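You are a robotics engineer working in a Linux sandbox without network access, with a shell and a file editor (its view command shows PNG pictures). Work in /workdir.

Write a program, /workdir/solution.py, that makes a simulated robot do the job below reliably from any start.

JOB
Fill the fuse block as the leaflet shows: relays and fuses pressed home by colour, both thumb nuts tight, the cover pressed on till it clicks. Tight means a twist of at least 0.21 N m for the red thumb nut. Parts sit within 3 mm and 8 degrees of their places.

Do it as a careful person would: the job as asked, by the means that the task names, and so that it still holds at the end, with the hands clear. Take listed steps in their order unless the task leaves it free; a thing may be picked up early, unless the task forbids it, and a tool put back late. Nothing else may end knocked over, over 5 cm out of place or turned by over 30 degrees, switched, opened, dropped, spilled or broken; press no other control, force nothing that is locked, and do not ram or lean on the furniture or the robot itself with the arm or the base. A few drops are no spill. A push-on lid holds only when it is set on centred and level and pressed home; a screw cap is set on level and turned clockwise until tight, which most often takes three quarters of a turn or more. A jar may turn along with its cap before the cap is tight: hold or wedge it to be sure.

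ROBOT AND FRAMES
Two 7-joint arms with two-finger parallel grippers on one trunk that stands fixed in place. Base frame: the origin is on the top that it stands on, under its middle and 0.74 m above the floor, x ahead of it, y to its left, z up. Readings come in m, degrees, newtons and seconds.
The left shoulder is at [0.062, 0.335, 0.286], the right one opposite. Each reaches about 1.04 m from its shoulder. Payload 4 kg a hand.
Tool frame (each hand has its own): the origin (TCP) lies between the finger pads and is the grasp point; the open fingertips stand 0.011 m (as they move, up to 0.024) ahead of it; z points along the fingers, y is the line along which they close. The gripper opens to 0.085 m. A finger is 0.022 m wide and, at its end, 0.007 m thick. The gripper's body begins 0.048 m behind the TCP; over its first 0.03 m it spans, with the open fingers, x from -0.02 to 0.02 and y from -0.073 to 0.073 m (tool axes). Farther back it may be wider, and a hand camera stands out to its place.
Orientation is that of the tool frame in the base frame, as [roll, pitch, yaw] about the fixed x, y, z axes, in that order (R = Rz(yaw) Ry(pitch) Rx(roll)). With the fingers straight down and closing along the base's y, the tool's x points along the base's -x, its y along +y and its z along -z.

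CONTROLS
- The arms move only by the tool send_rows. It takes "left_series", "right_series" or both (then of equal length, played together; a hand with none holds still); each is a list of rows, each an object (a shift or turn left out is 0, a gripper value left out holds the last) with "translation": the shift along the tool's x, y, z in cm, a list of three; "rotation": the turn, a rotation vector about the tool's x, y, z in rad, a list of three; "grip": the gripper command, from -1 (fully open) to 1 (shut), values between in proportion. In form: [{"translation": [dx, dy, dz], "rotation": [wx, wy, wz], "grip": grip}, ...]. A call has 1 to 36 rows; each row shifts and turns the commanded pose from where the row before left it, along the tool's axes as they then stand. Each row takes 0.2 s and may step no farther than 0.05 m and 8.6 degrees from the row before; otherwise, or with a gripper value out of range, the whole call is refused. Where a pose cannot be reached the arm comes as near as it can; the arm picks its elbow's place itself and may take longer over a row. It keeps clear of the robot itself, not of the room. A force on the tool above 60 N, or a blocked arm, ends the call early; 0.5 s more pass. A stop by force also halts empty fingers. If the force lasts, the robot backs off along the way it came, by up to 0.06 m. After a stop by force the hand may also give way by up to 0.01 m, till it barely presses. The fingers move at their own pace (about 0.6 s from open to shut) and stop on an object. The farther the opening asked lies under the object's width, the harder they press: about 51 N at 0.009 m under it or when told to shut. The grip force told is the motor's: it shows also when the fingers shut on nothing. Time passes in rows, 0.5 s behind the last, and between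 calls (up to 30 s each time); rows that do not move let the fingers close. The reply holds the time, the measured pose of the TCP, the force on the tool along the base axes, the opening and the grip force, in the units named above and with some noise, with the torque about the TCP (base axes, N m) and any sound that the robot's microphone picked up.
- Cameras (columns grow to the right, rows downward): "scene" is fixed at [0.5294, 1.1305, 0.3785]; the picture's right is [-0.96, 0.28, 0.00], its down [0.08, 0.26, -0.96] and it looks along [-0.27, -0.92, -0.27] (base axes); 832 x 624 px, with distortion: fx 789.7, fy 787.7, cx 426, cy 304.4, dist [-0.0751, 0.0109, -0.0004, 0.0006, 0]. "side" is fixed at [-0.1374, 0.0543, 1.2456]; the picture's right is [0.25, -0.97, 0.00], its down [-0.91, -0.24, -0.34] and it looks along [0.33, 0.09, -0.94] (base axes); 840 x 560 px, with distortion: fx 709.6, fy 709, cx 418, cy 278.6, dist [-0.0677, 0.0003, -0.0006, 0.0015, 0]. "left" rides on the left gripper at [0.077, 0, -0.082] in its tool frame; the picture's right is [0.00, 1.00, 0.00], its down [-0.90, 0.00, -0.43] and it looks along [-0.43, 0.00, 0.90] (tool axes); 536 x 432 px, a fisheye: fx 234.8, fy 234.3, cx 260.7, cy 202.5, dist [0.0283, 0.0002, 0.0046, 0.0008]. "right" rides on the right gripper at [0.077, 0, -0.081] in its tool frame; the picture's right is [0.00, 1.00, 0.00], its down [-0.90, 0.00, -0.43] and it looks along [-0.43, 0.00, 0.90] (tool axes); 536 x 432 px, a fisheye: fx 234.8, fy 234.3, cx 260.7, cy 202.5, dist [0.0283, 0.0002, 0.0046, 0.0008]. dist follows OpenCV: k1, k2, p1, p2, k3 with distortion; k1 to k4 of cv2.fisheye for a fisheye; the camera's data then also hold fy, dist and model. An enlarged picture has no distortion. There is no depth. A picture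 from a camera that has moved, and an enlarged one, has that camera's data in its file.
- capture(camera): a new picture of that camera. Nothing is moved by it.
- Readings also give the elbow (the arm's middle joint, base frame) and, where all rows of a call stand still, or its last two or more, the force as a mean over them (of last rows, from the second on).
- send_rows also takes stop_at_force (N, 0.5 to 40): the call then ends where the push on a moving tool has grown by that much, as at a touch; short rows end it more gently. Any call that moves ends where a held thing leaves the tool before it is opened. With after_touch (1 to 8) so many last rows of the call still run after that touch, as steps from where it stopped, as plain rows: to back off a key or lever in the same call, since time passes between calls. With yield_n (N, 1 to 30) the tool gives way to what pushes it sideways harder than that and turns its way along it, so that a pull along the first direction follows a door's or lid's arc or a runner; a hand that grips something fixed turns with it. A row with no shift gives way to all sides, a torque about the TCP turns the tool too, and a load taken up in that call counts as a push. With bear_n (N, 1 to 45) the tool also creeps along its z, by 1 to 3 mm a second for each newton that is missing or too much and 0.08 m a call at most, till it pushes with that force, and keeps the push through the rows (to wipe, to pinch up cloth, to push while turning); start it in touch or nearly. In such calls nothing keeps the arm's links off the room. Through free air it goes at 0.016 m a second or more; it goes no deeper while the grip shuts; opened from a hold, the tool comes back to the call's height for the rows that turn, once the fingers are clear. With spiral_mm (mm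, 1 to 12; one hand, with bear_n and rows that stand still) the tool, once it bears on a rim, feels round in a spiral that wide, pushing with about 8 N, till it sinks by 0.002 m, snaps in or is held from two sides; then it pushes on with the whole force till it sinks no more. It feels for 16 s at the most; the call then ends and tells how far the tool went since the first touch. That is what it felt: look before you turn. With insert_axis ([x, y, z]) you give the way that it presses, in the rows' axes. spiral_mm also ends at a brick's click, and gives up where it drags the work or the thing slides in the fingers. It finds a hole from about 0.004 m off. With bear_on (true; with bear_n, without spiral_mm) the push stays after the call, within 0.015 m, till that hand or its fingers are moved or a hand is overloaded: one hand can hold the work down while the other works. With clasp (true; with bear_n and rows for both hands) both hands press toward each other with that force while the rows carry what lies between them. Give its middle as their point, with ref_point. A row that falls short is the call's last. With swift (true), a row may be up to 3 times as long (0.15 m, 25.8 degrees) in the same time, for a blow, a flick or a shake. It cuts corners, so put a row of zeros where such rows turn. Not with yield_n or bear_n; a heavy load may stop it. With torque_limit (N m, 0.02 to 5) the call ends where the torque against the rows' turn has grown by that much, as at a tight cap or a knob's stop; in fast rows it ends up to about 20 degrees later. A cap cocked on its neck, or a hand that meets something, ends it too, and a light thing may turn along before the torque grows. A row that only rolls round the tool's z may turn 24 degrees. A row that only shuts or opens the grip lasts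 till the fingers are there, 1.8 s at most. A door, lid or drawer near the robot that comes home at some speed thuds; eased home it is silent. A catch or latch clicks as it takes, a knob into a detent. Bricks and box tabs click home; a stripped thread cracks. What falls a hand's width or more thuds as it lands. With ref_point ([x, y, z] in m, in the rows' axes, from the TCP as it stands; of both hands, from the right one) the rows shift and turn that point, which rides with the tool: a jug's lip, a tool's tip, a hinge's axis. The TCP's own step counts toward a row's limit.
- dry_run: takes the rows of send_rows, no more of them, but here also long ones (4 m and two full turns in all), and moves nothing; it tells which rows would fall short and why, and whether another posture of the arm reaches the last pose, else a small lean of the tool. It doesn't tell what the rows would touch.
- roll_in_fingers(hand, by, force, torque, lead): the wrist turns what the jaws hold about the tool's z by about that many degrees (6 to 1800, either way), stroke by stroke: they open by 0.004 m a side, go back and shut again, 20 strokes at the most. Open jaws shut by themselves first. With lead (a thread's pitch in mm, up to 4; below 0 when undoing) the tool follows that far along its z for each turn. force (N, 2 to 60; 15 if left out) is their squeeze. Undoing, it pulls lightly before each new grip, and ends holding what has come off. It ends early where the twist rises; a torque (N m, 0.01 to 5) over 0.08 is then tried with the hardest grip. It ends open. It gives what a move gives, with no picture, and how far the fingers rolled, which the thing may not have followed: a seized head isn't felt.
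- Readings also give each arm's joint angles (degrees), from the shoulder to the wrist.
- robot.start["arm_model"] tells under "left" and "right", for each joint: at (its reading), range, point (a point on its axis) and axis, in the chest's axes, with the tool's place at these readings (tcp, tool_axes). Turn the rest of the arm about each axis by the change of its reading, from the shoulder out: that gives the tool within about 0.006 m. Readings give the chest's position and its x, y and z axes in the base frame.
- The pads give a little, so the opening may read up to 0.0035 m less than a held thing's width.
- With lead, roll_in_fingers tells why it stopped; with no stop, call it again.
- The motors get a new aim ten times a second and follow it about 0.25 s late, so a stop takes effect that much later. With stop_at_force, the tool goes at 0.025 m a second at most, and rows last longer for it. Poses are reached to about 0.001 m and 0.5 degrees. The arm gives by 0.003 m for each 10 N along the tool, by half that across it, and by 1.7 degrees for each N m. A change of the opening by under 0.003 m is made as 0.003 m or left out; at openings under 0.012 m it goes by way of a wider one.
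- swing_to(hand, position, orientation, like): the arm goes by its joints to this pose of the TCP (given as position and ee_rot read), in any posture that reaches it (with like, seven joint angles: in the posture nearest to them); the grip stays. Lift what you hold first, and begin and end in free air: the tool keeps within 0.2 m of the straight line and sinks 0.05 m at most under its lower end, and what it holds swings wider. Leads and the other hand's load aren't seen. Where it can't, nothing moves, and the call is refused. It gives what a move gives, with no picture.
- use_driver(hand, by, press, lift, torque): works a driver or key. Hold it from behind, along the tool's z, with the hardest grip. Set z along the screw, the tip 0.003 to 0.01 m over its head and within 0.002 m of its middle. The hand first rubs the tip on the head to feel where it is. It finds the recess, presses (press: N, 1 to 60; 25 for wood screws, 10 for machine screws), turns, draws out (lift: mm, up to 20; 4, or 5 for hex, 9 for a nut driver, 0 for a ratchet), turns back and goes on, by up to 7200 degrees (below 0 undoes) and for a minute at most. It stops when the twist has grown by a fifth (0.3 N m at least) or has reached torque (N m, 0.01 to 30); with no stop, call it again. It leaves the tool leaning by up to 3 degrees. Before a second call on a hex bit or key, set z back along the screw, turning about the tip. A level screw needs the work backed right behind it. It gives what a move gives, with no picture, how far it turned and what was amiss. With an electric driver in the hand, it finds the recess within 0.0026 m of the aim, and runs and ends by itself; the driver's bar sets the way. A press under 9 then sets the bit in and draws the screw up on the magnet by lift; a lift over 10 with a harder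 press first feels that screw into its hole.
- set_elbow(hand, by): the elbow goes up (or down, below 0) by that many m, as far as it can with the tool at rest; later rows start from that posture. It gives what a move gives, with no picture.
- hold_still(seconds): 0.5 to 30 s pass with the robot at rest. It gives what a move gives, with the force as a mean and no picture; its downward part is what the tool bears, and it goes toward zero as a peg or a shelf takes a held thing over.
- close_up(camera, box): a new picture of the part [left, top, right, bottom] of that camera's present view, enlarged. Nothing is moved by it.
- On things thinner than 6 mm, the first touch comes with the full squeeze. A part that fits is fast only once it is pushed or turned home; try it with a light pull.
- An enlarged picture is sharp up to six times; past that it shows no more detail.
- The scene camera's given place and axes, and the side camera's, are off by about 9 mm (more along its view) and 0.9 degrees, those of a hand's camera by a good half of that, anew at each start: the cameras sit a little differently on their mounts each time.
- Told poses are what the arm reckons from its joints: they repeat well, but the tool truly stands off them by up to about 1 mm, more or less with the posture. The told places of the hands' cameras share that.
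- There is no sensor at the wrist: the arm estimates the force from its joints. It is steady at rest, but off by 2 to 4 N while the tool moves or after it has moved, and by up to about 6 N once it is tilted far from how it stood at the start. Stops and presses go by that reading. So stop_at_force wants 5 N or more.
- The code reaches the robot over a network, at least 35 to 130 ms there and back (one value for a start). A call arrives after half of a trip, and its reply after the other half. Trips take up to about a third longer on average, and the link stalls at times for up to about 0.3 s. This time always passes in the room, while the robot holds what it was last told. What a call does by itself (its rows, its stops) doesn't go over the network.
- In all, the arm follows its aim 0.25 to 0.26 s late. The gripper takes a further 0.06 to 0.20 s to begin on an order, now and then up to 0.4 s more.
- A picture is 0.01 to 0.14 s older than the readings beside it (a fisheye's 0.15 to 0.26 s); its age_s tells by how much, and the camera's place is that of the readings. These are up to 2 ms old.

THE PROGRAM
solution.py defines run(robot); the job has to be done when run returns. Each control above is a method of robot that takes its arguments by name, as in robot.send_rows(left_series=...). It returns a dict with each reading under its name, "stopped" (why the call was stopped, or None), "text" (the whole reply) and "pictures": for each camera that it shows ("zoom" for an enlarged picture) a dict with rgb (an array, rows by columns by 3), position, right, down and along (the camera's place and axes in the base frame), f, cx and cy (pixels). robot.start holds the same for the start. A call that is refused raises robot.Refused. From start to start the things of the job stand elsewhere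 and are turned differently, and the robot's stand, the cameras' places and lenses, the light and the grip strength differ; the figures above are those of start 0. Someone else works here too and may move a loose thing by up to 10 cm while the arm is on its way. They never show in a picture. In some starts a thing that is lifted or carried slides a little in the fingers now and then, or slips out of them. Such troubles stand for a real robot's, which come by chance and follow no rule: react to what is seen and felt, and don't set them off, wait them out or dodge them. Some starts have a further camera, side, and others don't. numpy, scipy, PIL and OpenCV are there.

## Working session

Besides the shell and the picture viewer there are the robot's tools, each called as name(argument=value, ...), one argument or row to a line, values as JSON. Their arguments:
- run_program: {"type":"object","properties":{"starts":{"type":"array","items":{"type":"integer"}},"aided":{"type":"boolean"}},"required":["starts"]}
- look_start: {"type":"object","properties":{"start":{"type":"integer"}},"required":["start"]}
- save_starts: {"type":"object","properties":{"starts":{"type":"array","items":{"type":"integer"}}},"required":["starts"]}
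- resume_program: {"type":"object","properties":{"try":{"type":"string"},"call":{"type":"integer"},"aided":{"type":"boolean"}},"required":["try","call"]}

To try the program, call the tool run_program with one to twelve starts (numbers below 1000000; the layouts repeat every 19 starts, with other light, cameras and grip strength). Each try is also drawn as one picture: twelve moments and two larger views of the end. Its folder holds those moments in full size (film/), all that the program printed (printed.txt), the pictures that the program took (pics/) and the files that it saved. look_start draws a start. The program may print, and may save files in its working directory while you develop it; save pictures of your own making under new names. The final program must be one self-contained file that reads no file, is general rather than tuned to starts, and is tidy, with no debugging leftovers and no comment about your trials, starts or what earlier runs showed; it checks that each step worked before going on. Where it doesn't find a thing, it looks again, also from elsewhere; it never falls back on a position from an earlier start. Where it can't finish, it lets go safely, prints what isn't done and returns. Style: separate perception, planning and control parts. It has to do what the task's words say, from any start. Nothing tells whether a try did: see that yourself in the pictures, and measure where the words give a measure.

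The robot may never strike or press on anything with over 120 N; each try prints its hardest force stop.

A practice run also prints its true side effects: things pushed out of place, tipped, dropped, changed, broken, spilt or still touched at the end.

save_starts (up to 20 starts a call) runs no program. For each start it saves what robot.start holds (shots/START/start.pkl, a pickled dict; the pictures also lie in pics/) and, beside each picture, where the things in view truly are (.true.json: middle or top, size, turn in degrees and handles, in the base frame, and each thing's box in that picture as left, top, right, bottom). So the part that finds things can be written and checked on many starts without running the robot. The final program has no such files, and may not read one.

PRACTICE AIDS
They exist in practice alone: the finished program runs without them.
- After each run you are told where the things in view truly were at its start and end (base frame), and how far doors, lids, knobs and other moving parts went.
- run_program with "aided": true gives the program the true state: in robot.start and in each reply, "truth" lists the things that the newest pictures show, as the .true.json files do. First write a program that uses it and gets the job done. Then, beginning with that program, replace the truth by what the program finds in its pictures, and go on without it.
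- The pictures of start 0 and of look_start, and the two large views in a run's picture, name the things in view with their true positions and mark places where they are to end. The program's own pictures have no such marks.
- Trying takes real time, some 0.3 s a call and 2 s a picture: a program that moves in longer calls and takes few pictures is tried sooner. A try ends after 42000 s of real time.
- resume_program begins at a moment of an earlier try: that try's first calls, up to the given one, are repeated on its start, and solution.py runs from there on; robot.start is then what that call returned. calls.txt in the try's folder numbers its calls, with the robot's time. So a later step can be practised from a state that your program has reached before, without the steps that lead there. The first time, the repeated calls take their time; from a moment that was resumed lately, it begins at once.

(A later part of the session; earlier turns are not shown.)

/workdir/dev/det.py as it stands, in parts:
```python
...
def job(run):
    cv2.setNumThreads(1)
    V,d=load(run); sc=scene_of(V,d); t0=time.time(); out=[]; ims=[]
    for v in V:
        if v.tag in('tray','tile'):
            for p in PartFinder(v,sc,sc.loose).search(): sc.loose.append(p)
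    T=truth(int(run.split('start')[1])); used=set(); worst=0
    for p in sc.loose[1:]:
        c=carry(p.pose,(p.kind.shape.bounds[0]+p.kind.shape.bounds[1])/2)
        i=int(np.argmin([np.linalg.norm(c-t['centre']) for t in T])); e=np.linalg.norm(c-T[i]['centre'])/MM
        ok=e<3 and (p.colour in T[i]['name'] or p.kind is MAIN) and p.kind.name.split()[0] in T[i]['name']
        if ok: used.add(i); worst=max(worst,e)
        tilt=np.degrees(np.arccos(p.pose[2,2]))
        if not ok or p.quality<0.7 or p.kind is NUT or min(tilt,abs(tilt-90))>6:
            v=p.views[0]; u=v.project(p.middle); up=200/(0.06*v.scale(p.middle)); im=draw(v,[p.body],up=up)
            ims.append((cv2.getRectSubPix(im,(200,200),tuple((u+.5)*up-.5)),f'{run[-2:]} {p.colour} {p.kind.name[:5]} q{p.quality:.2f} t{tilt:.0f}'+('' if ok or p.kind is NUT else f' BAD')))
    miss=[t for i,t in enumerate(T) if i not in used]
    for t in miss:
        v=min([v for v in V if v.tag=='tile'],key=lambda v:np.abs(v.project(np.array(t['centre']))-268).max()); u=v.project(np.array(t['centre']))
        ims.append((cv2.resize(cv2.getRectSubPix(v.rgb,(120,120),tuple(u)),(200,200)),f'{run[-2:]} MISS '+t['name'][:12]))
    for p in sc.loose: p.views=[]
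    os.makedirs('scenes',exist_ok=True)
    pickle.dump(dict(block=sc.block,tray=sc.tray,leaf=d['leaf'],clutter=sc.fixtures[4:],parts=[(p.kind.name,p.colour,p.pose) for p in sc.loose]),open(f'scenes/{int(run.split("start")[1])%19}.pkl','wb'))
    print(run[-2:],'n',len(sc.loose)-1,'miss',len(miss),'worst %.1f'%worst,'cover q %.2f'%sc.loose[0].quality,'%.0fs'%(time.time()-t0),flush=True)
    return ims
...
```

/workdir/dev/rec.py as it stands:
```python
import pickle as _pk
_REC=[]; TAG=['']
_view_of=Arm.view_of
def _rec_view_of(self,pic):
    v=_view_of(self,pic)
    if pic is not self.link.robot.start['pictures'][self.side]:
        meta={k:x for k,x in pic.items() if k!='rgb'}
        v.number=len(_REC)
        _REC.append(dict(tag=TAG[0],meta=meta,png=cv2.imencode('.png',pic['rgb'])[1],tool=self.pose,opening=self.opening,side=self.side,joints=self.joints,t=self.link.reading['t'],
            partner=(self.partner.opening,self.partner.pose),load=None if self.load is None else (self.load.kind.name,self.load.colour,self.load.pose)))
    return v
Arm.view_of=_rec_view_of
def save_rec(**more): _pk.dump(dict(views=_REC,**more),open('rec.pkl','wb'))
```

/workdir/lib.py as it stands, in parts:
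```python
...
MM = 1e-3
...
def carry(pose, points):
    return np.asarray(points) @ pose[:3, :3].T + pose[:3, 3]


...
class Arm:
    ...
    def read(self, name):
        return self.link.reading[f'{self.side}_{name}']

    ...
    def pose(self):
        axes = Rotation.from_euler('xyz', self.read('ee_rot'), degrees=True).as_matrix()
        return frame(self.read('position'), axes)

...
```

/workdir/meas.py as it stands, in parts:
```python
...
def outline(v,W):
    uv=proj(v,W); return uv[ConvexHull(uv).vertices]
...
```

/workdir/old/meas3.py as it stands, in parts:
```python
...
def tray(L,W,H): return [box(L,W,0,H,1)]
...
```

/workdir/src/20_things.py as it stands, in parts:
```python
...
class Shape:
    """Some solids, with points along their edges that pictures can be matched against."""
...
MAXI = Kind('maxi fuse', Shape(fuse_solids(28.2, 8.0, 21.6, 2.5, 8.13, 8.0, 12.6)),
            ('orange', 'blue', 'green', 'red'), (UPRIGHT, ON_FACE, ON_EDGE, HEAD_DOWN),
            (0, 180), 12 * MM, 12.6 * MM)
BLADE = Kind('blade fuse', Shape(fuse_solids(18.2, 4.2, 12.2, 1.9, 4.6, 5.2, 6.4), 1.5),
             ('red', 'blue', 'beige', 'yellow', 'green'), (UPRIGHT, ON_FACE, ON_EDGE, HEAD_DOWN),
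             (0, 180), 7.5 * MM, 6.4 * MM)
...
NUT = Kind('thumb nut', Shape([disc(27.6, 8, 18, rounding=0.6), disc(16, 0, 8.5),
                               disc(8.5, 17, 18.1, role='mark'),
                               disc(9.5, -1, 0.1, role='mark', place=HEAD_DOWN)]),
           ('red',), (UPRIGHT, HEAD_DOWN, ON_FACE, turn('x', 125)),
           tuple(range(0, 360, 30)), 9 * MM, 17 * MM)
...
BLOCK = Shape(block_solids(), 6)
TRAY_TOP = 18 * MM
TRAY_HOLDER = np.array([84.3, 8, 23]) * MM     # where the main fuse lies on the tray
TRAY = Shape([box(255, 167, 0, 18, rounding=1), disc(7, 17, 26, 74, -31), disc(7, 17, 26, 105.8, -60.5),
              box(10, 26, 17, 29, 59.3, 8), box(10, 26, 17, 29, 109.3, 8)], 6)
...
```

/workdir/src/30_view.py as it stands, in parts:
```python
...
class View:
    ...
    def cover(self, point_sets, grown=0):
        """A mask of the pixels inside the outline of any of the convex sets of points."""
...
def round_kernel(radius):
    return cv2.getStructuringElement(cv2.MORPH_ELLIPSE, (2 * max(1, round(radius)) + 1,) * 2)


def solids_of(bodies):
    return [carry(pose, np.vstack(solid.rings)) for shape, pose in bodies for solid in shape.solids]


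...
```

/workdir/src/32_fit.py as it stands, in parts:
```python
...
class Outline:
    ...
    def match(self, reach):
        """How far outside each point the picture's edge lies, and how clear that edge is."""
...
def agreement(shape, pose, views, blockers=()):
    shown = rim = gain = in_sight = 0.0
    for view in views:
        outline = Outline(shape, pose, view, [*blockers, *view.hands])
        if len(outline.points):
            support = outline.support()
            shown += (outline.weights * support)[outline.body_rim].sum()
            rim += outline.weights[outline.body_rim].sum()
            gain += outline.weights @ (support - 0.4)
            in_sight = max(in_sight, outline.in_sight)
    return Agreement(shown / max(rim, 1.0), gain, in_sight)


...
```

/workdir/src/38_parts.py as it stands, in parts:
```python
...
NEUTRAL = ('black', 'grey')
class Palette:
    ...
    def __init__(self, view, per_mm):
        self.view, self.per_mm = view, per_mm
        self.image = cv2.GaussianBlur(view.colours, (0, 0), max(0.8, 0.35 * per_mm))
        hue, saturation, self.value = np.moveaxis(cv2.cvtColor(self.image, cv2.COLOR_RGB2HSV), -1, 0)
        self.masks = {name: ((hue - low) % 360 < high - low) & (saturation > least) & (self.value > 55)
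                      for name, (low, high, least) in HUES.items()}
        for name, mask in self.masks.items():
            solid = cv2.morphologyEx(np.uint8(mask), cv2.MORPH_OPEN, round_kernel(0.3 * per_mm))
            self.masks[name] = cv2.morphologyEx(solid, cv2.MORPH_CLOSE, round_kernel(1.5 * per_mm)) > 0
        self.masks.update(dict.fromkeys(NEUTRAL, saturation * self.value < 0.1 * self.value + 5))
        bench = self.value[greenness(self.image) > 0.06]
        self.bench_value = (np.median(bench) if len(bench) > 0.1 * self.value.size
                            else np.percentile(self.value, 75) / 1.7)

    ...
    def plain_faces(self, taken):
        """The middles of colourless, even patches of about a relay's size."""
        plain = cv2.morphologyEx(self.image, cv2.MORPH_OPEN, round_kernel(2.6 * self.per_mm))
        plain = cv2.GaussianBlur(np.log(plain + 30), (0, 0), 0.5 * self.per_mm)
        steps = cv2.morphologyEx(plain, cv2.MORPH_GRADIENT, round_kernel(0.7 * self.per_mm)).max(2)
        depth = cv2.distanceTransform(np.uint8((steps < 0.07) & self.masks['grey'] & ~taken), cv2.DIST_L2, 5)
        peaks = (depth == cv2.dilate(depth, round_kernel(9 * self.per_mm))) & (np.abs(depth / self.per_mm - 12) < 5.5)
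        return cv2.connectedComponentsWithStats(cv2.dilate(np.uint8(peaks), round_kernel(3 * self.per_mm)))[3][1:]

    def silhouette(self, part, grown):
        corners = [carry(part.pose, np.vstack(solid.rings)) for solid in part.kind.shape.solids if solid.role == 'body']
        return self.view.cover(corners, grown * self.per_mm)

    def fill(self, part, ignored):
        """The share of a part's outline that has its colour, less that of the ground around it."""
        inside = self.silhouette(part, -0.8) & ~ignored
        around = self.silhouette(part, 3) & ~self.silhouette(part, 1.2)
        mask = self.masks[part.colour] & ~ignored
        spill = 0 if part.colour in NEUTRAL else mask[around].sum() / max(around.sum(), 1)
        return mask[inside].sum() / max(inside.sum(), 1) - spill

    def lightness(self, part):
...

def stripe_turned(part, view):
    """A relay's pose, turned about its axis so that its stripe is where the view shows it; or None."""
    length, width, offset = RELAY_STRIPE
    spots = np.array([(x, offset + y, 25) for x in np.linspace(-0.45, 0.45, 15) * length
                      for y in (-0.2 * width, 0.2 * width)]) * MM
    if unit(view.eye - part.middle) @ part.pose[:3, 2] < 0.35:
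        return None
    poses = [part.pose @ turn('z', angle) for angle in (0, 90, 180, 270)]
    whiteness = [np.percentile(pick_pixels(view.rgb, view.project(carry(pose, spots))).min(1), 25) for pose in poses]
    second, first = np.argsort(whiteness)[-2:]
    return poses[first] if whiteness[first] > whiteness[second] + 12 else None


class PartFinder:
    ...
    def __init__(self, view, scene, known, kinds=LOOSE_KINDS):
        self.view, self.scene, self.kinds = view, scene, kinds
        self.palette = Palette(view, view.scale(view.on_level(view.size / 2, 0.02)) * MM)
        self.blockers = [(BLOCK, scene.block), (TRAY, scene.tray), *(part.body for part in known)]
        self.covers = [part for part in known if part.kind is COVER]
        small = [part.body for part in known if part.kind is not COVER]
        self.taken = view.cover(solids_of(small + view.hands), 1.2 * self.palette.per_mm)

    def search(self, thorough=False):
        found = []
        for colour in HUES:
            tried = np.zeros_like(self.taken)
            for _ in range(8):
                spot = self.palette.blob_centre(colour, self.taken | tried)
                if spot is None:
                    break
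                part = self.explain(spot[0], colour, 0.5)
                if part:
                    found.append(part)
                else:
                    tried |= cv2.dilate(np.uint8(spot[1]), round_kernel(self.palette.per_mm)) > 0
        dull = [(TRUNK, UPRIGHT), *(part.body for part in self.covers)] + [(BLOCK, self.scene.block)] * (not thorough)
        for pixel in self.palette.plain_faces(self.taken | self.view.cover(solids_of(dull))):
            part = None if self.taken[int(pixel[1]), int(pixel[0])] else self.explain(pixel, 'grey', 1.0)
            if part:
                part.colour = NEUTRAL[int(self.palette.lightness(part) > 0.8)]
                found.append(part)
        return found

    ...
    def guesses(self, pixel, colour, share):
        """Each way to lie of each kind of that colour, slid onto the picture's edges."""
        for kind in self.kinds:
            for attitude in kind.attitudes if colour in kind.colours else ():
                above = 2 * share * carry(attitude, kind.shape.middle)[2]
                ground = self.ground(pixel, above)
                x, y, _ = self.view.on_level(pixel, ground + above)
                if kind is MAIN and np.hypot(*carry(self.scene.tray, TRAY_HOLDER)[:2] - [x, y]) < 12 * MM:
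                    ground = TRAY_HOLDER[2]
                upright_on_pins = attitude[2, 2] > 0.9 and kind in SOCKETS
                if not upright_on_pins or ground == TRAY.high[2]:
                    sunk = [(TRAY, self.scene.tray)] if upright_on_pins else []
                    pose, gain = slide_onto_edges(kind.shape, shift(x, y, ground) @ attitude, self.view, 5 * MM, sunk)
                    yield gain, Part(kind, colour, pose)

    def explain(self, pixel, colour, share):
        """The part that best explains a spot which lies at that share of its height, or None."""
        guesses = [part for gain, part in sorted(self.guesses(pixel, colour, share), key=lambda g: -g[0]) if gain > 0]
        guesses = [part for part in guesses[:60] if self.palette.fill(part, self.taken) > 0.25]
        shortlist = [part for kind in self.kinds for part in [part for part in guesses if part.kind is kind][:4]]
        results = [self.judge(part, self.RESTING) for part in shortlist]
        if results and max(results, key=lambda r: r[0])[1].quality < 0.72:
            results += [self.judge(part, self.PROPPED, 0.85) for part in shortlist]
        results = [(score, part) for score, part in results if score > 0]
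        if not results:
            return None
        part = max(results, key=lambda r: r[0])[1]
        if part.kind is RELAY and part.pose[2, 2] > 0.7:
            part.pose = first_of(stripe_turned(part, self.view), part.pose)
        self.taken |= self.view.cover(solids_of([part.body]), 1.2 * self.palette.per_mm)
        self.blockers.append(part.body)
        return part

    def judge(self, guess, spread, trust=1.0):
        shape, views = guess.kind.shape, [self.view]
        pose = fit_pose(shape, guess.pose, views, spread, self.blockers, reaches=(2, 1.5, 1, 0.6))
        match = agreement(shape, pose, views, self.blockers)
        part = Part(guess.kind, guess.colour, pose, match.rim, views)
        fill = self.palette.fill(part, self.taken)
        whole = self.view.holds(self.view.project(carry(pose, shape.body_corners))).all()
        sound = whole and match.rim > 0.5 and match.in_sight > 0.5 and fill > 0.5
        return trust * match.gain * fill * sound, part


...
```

View /workdir/v/a.png

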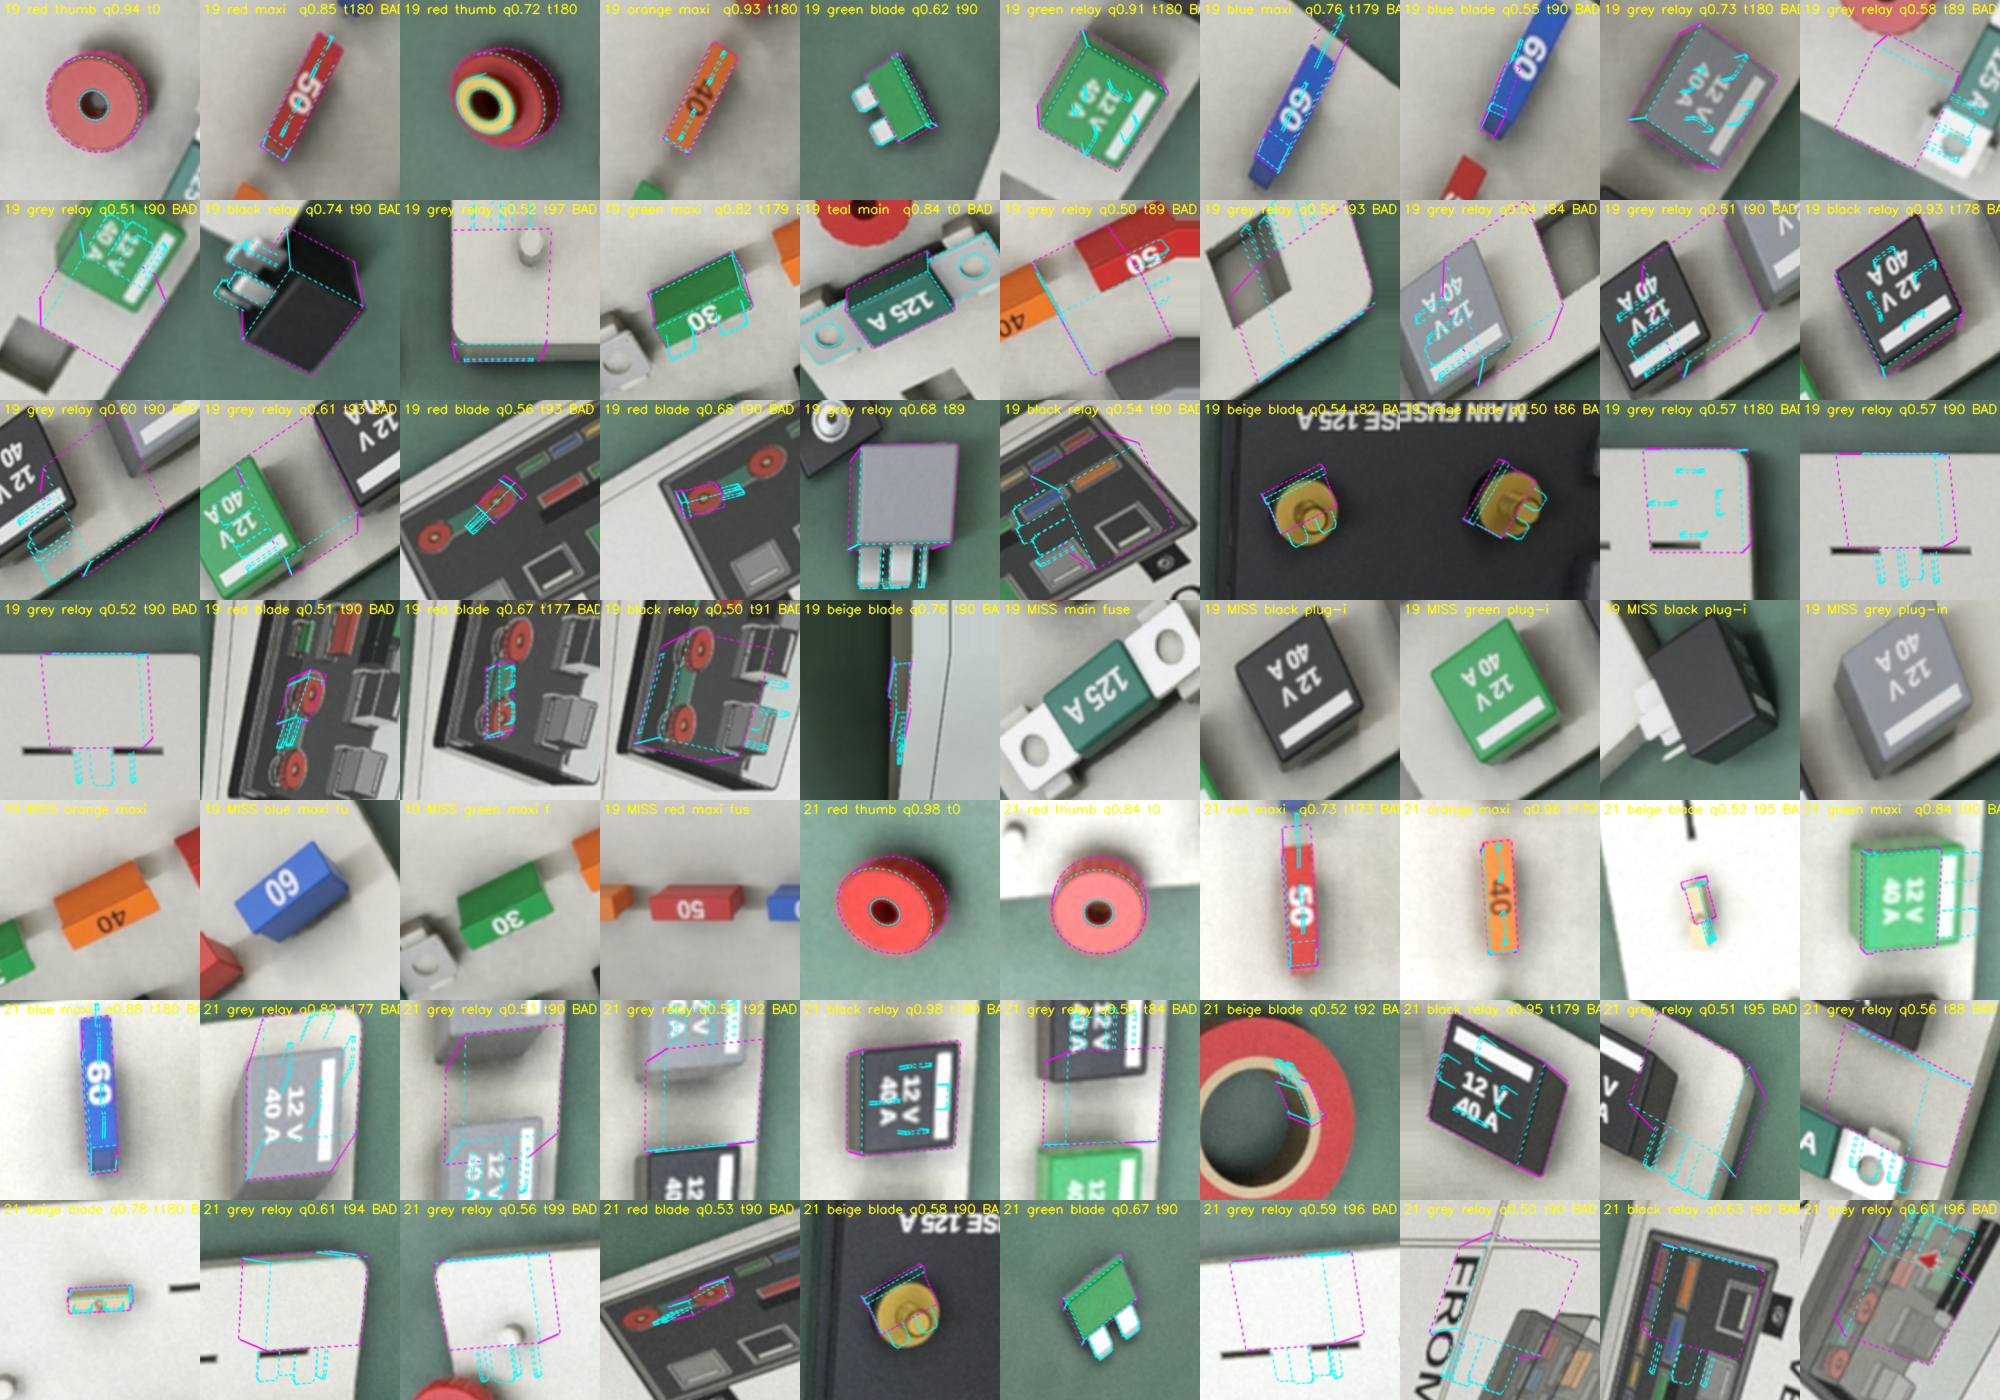

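```bash
cd /workdir && python - <<'E'
p='src/38_parts.py'; s=open(p).read()
s=s.replace("ground == TRAY.high[2]","abs(ground - TRAY_TOP) < MM")
s=s.replace("""        self.taken = view.cover(solids_of(small + view.hands), 1.2 * self.palette.per_mm)
""","""        self.taken = (view.cover(solids_of(small + view.hands + [(STUDS, scene.block)]), 1.2 * self.palette.per_mm)
                      | view.cover(solids_of(scene.fixtures), -6 * self.palette.per_mm))
""")
s=s.replace("""        for pixel in self.palette.plain_faces(self.taken | self.view.cover(solids_of(dull))):
""","""        tray = self.view.cover(solids_of([(TRAY, self.scene.tray)]))
        pale = tray & (self.palette.plain.max(2) > 0.87 * np.median(self.palette.value[tray])) if tray.any() else tray
        for pixel in self.palette.plain_faces(self.taken | pale | self.view.cover(solids_of(dull))):
""")
s=s.replace("""        plain = cv2.morphologyEx(self.image, cv2.MORPH_OPEN, round_kernel(2.6 * self.per_mm))
        plain = cv2.GaussianBlur(np.log(plain + 30), (0, 0), 0.5 * self.per_mm)
""","""        plain = cv2.GaussianBlur(np.log(self.plain + 30), (0, 0), 0.5 * self.per_mm)
""")
s=s.replace("""        bench = self.value[""","""        self.plain = cv2.morphologyEx(self.image, cv2.MORPH_OPEN, round_kernel(2.6 * per_mm))    # without lettering
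        bench = self.value[""")
s=s.replace("""        spill = 0 if part.colour in NEUTRAL else mask[around].sum() / max(around.sum(), 1)
        return mask[inside].sum() / max(inside.sum(), 1) - spill
""","""        alike = mask
        if part.colour in NEUTRAL and inside.any():
            tone = np.percentile(self.plain[inside], 65, 0)
            mask = mask & (self.plain.max(2) < 1.25 * tone.max() + 10)
            alike = mask & (np.abs(self.plain - tone).max(2) < 0.04 * tone.max() + 2)
        return mask[inside].sum() / max(inside.sum(), 1) - alike[around].sum() / max(around.sum(), 1)
""")
s=s.replace("""        sound = whole and match.rim > 0.5 and match.in_sight > 0.5 and fill > 0.5
        return trust * match.gain * fill * sound, part""","""        sound = whole and match.rim > 0.55 and match.in_sight > 0.5 and fill > 0.6
        if pose[2, 2] < -0.7 and part.kind is not NUT or abs(pose[2, 0]) > 0.7 and part.kind in (MAXI, BLADE):
            trust *= 0.6    # it would hardly come to rest like that
        return trust * match.gain * fill * sound, part""")
s=s.replace("""        shortlist = [part for kind in self.kinds for part in [part for part in guesses if part.kind is kind][:4]]
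""","""        groups = {}
        for part in guesses:
            groups.setdefault((part.kind, round(part.pose[2, 2])), []).append(part)
        shortlist = [part for (_, up), group in groups.items() for part in group[:1 if up else 3]]
""")
s=s.replace("guesses = [part for part in guesses[:60] if self.palette.fill(part, self.taken) > 0.25]","guesses = [part for part in guesses[:40] if self.palette.fill(part, self.taken) > 0.35]")
# windowed fill for speed
s=s.replace("""    def silhouette(self, part, grown):
        corners = [carry(part.pose, np.vstack(solid.rings)) for solid in part.kind.shape.solids if solid.role == 'body']
        return self.view.cover(corners, grown * self.per_mm)
""","""    def silhouette(self, part):
        \"\"\"A window round a part's body, and the masks of its inside and its surroundings there.\"\"\"
        mask = np.uint8(self.view.cover(solids_of([part.body], 'body')))
        left, top, width, height = cv2.boundingRect(mask)
        margin = int(4 * self.per_mm)
        window = np.s_[max(top - margin, 0):top + height + margin, max(left - margin, 0):left + width + margin]
        inward, outward = (cv2.distanceTransform(m, cv2.DIST_L2, 3) / self.per_mm for m in (mask[window], 1 - mask[window]))
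        return window, inward > 0.9, (outward > 1.2) & (outward < 3)
""")
a=s.index("        inside = self.silhouette(part, -0.8)"); b=s.index("def stripe_turned")
s=s[:a]+'''        window, inside, around = self.silhouette(part)
        inside, plain = inside & ~ignored[window], self.plain[window]
        if not inside.any():
            return 0.0
        fitting = alike = self.masks[part.colour][window] & ~ignored[window]
        if part.colour in NEUTRAL:
            tone = np.percentile(plain[inside], 65, 0)
            fitting = fitting & (plain.max(2) < 1.25 * tone.max() + 10)
            alike = fitting & (np.abs(plain - tone).max(2) < 0.04 * tone.max() + 2)
        return fitting[inside].mean() - alike[around].mean()

    def lightness(self, part):
        window, inside, _ = self.silhouette(part)
        return np.percentile(self.value[window][inside], 35) / self.bench_value


'''+s[b:]
open(p,'w').write(s)
p='src/30_view.py'; s=open(p).read()
s=s.replace("""def solids_of(bodies):
    return [carry(pose, np.vstack(solid.rings)) for shape, pose in bodies for solid in shape.solids]""","""def solids_of(bodies, role=None):
    return [carry(pose, np.vstack(solid.rings)) for shape, pose in bodies
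            for solid in shape.solids if role in (None, solid.role)]""")
open(p,'w').write(s)
p='src/20_things.py'; s=open(p).read()
s=s.replace("TRAY_TOP = ","STUDS = Shape([solid for solid in BLOCK.solids if solid.round])\nTRAY_TOP = ")
open(p,'w').write(s)
p='src/32_fit.py'; s=open(p).read()
s=s.replace("gain += outline.weights @ (support - 0.4)","gain += outline.weights @ (support - np.where(outline.body_rim, 0.35, 0.45))")
open(p,'w').write(s)
p='dev/det.py'; s=open(p).read()
s=s.replace("p.quality<0.7 or p.kind is NUT or","p.quality<0.62 or (p.kind is NUT and p.quality<0.8) or").replace("R[:70]","R[:50]").replace("ok=e<3 and","ok=e<4 and")
open(p,'w').write(s)
E
python build.py dev/rec.py dev/t_data.py; ./py dev/det.py 012_start19 012_start21 012_start24 012_start27 2>&1 | tail -12
```

```text
1395 lines
21 n 19 miss 6 worst 1.8 cover q 0.91 19s
19 n 23 miss 4 worst 3.4 cover q 0.67 20s
27 n 18 miss 1 worst 2.3 cover q 0.66 17s
24 n 19 miss 2 worst 2.3 cover q 0.64 23s
```

View /workdir/v/a.png

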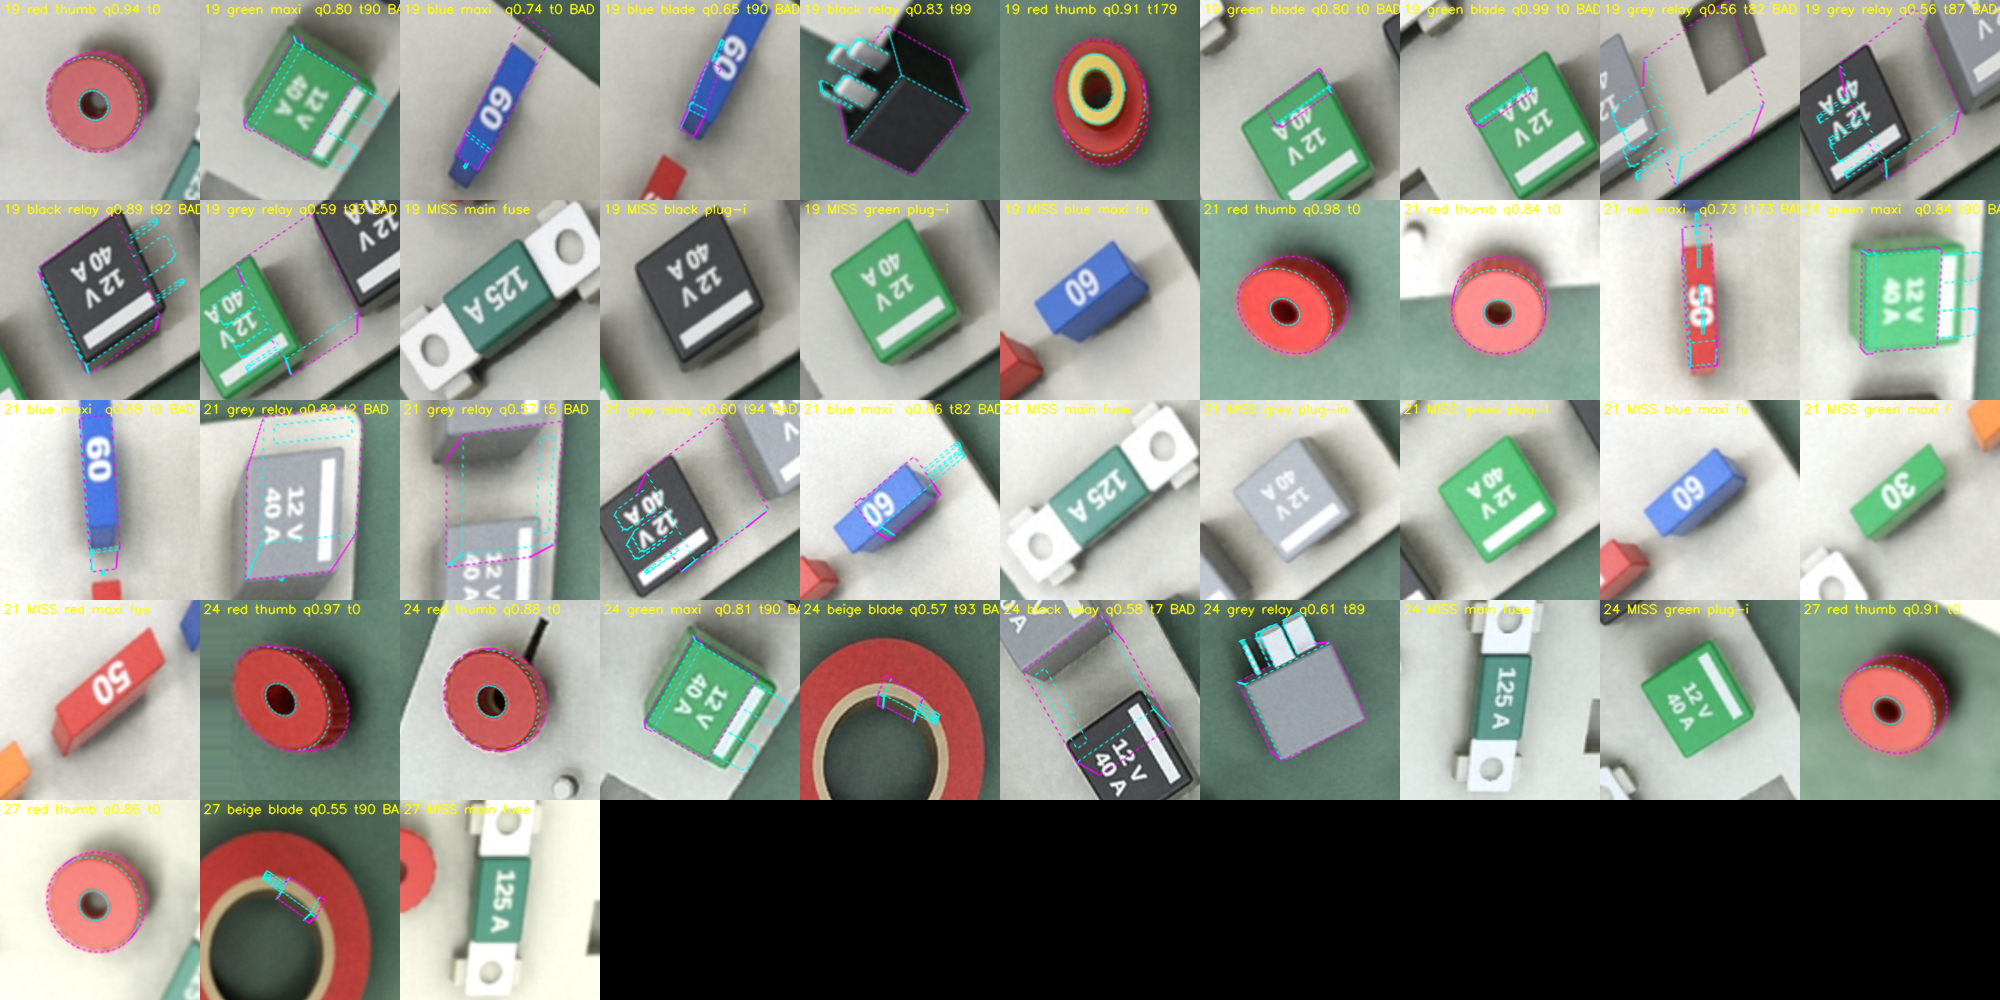

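```bash
cd /workdir && ls && wc -l src/*.py dev/*.py && cat src/00_head.py src/10_frames.py
```

```text
base.py
build.py
cal14.npy
dev
dim.py
dump.py
dv.py
kin.py
kin2.py
lib.py
meas.py
mont.py
old
pics
py
runs
scenes
shots
showv.py
solution.py
src
start0
sweep.py
v
   22 src/00_head.py
   71 src/10_frames.py
  242 src/20_things.py
   23 src/22_hand.py
   92 src/30_view.py
  136 src/32_fit.py
  125 src/34_overview.py
   80 src/36_slots.py
  187 src/38_parts.py
   14 src/39_scene.py
   93 src/40_kin.py
  132 src/42_route.py
  107 src/60_control.py
   44 src/70_survey.py
   39 dev/det.py
   17 dev/ov.py
   13 dev/rec.py
   50 dev/t_data.py
   54 dev/t_hand.py
   24 dev/t_survey.py
 1565 total
"""Fill the fuse block as its leaflet shows, with two arms and their hand cameras.

The parts of the program, in order: frames, the shapes of the things, perception,
planning, control and the job. Lengths are in metres (in millimetres where they are
multiplied by MM), angles in degrees and poses are 4 x 4 matrices in the base frame.
"""
import functools
import itertools
from dataclasses import dataclass, field

import cv2
import numpy as np
from scipy.optimize import least_squares
from scipy.spatial import cKDTree
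from scipy.spatial.transform import Rotation

MM = 1e-3
UP = np.array([0.0, 0.0, 1.0])


class Setback(Exception):
    """A step did not work out; it can be tried again after a new look."""
# ======================================================================================
# Frames
# ======================================================================================

def frame(position=(0, 0, 0), axes=np.eye(3)):
    pose = np.eye(4)
    pose[:3, :3], pose[:3, 3] = axes, position
    return pose


def shift(x=0.0, y=0.0, z=0.0):
    return frame((x, y, z))


def turn(axis, degrees):
    i, j = {'x': (1, 2), 'y': (2, 0), 'z': (0, 1)}[axis]
    c, s = np.cos(np.radians(degrees)), np.sin(np.radians(degrees))
    pose = np.eye(4)
    pose[i, i], pose[i, j], pose[j, i], pose[j, j] = c, -s, s, c
    return pose


def twist(motion):
    """The pose for a shift (first three numbers) and a rotation vector in radians."""
    return frame(motion[:3], cv2.Rodrigues(np.array(motion[3:], float))[0])


def invert(pose):
    return frame(-pose[:3, 3] @ pose[:3, :3], pose[:3, :3].T)


def carry(pose, points):
    return np.asarray(points) @ pose[:3, :3].T + pose[:3, 3]


def rotation_of(pose):
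    return Rotation.from_matrix(pose[:3, :3]).as_rotvec()


def heading_of(pose):
    return np.degrees(np.arctan2(pose[1, 0], pose[0, 0]))


def gap_between(a, b):
    """Distance and angle between two poses."""
    step = invert(a) @ b
    return np.linalg.norm(step[:3, 3]), np.degrees(np.linalg.norm(rotation_of(step)))


def between(a, b, share):
    step = invert(a) @ b
    return a @ twist(np.r_[step[:3, 3], rotation_of(step)] * share)


def straight(a, b, stride=0.04, swivel=8.0):
    """Poses on the straight way from a to b, the last being b."""
    distance, angle = gap_between(a, b)
    count = int(max(1, np.ceil(distance / stride), np.ceil(angle / swivel)))
    return [between(a, b, (i + 1) / count) for i in range(count)]


def unit(vectors):
    return vectors / np.maximum(np.linalg.norm(vectors, axis=-1, keepdims=True), 1e-12)


def downward(position, yaw, lean=0.0):
    """A tool pose with the fingers down and the camera on the side that yaw points to.

    A positive lean tips the fingers towards the camera's side.
    """
    return frame(position) @ turn('z', yaw) @ turn('x', 180) @ turn('y', lean)
```

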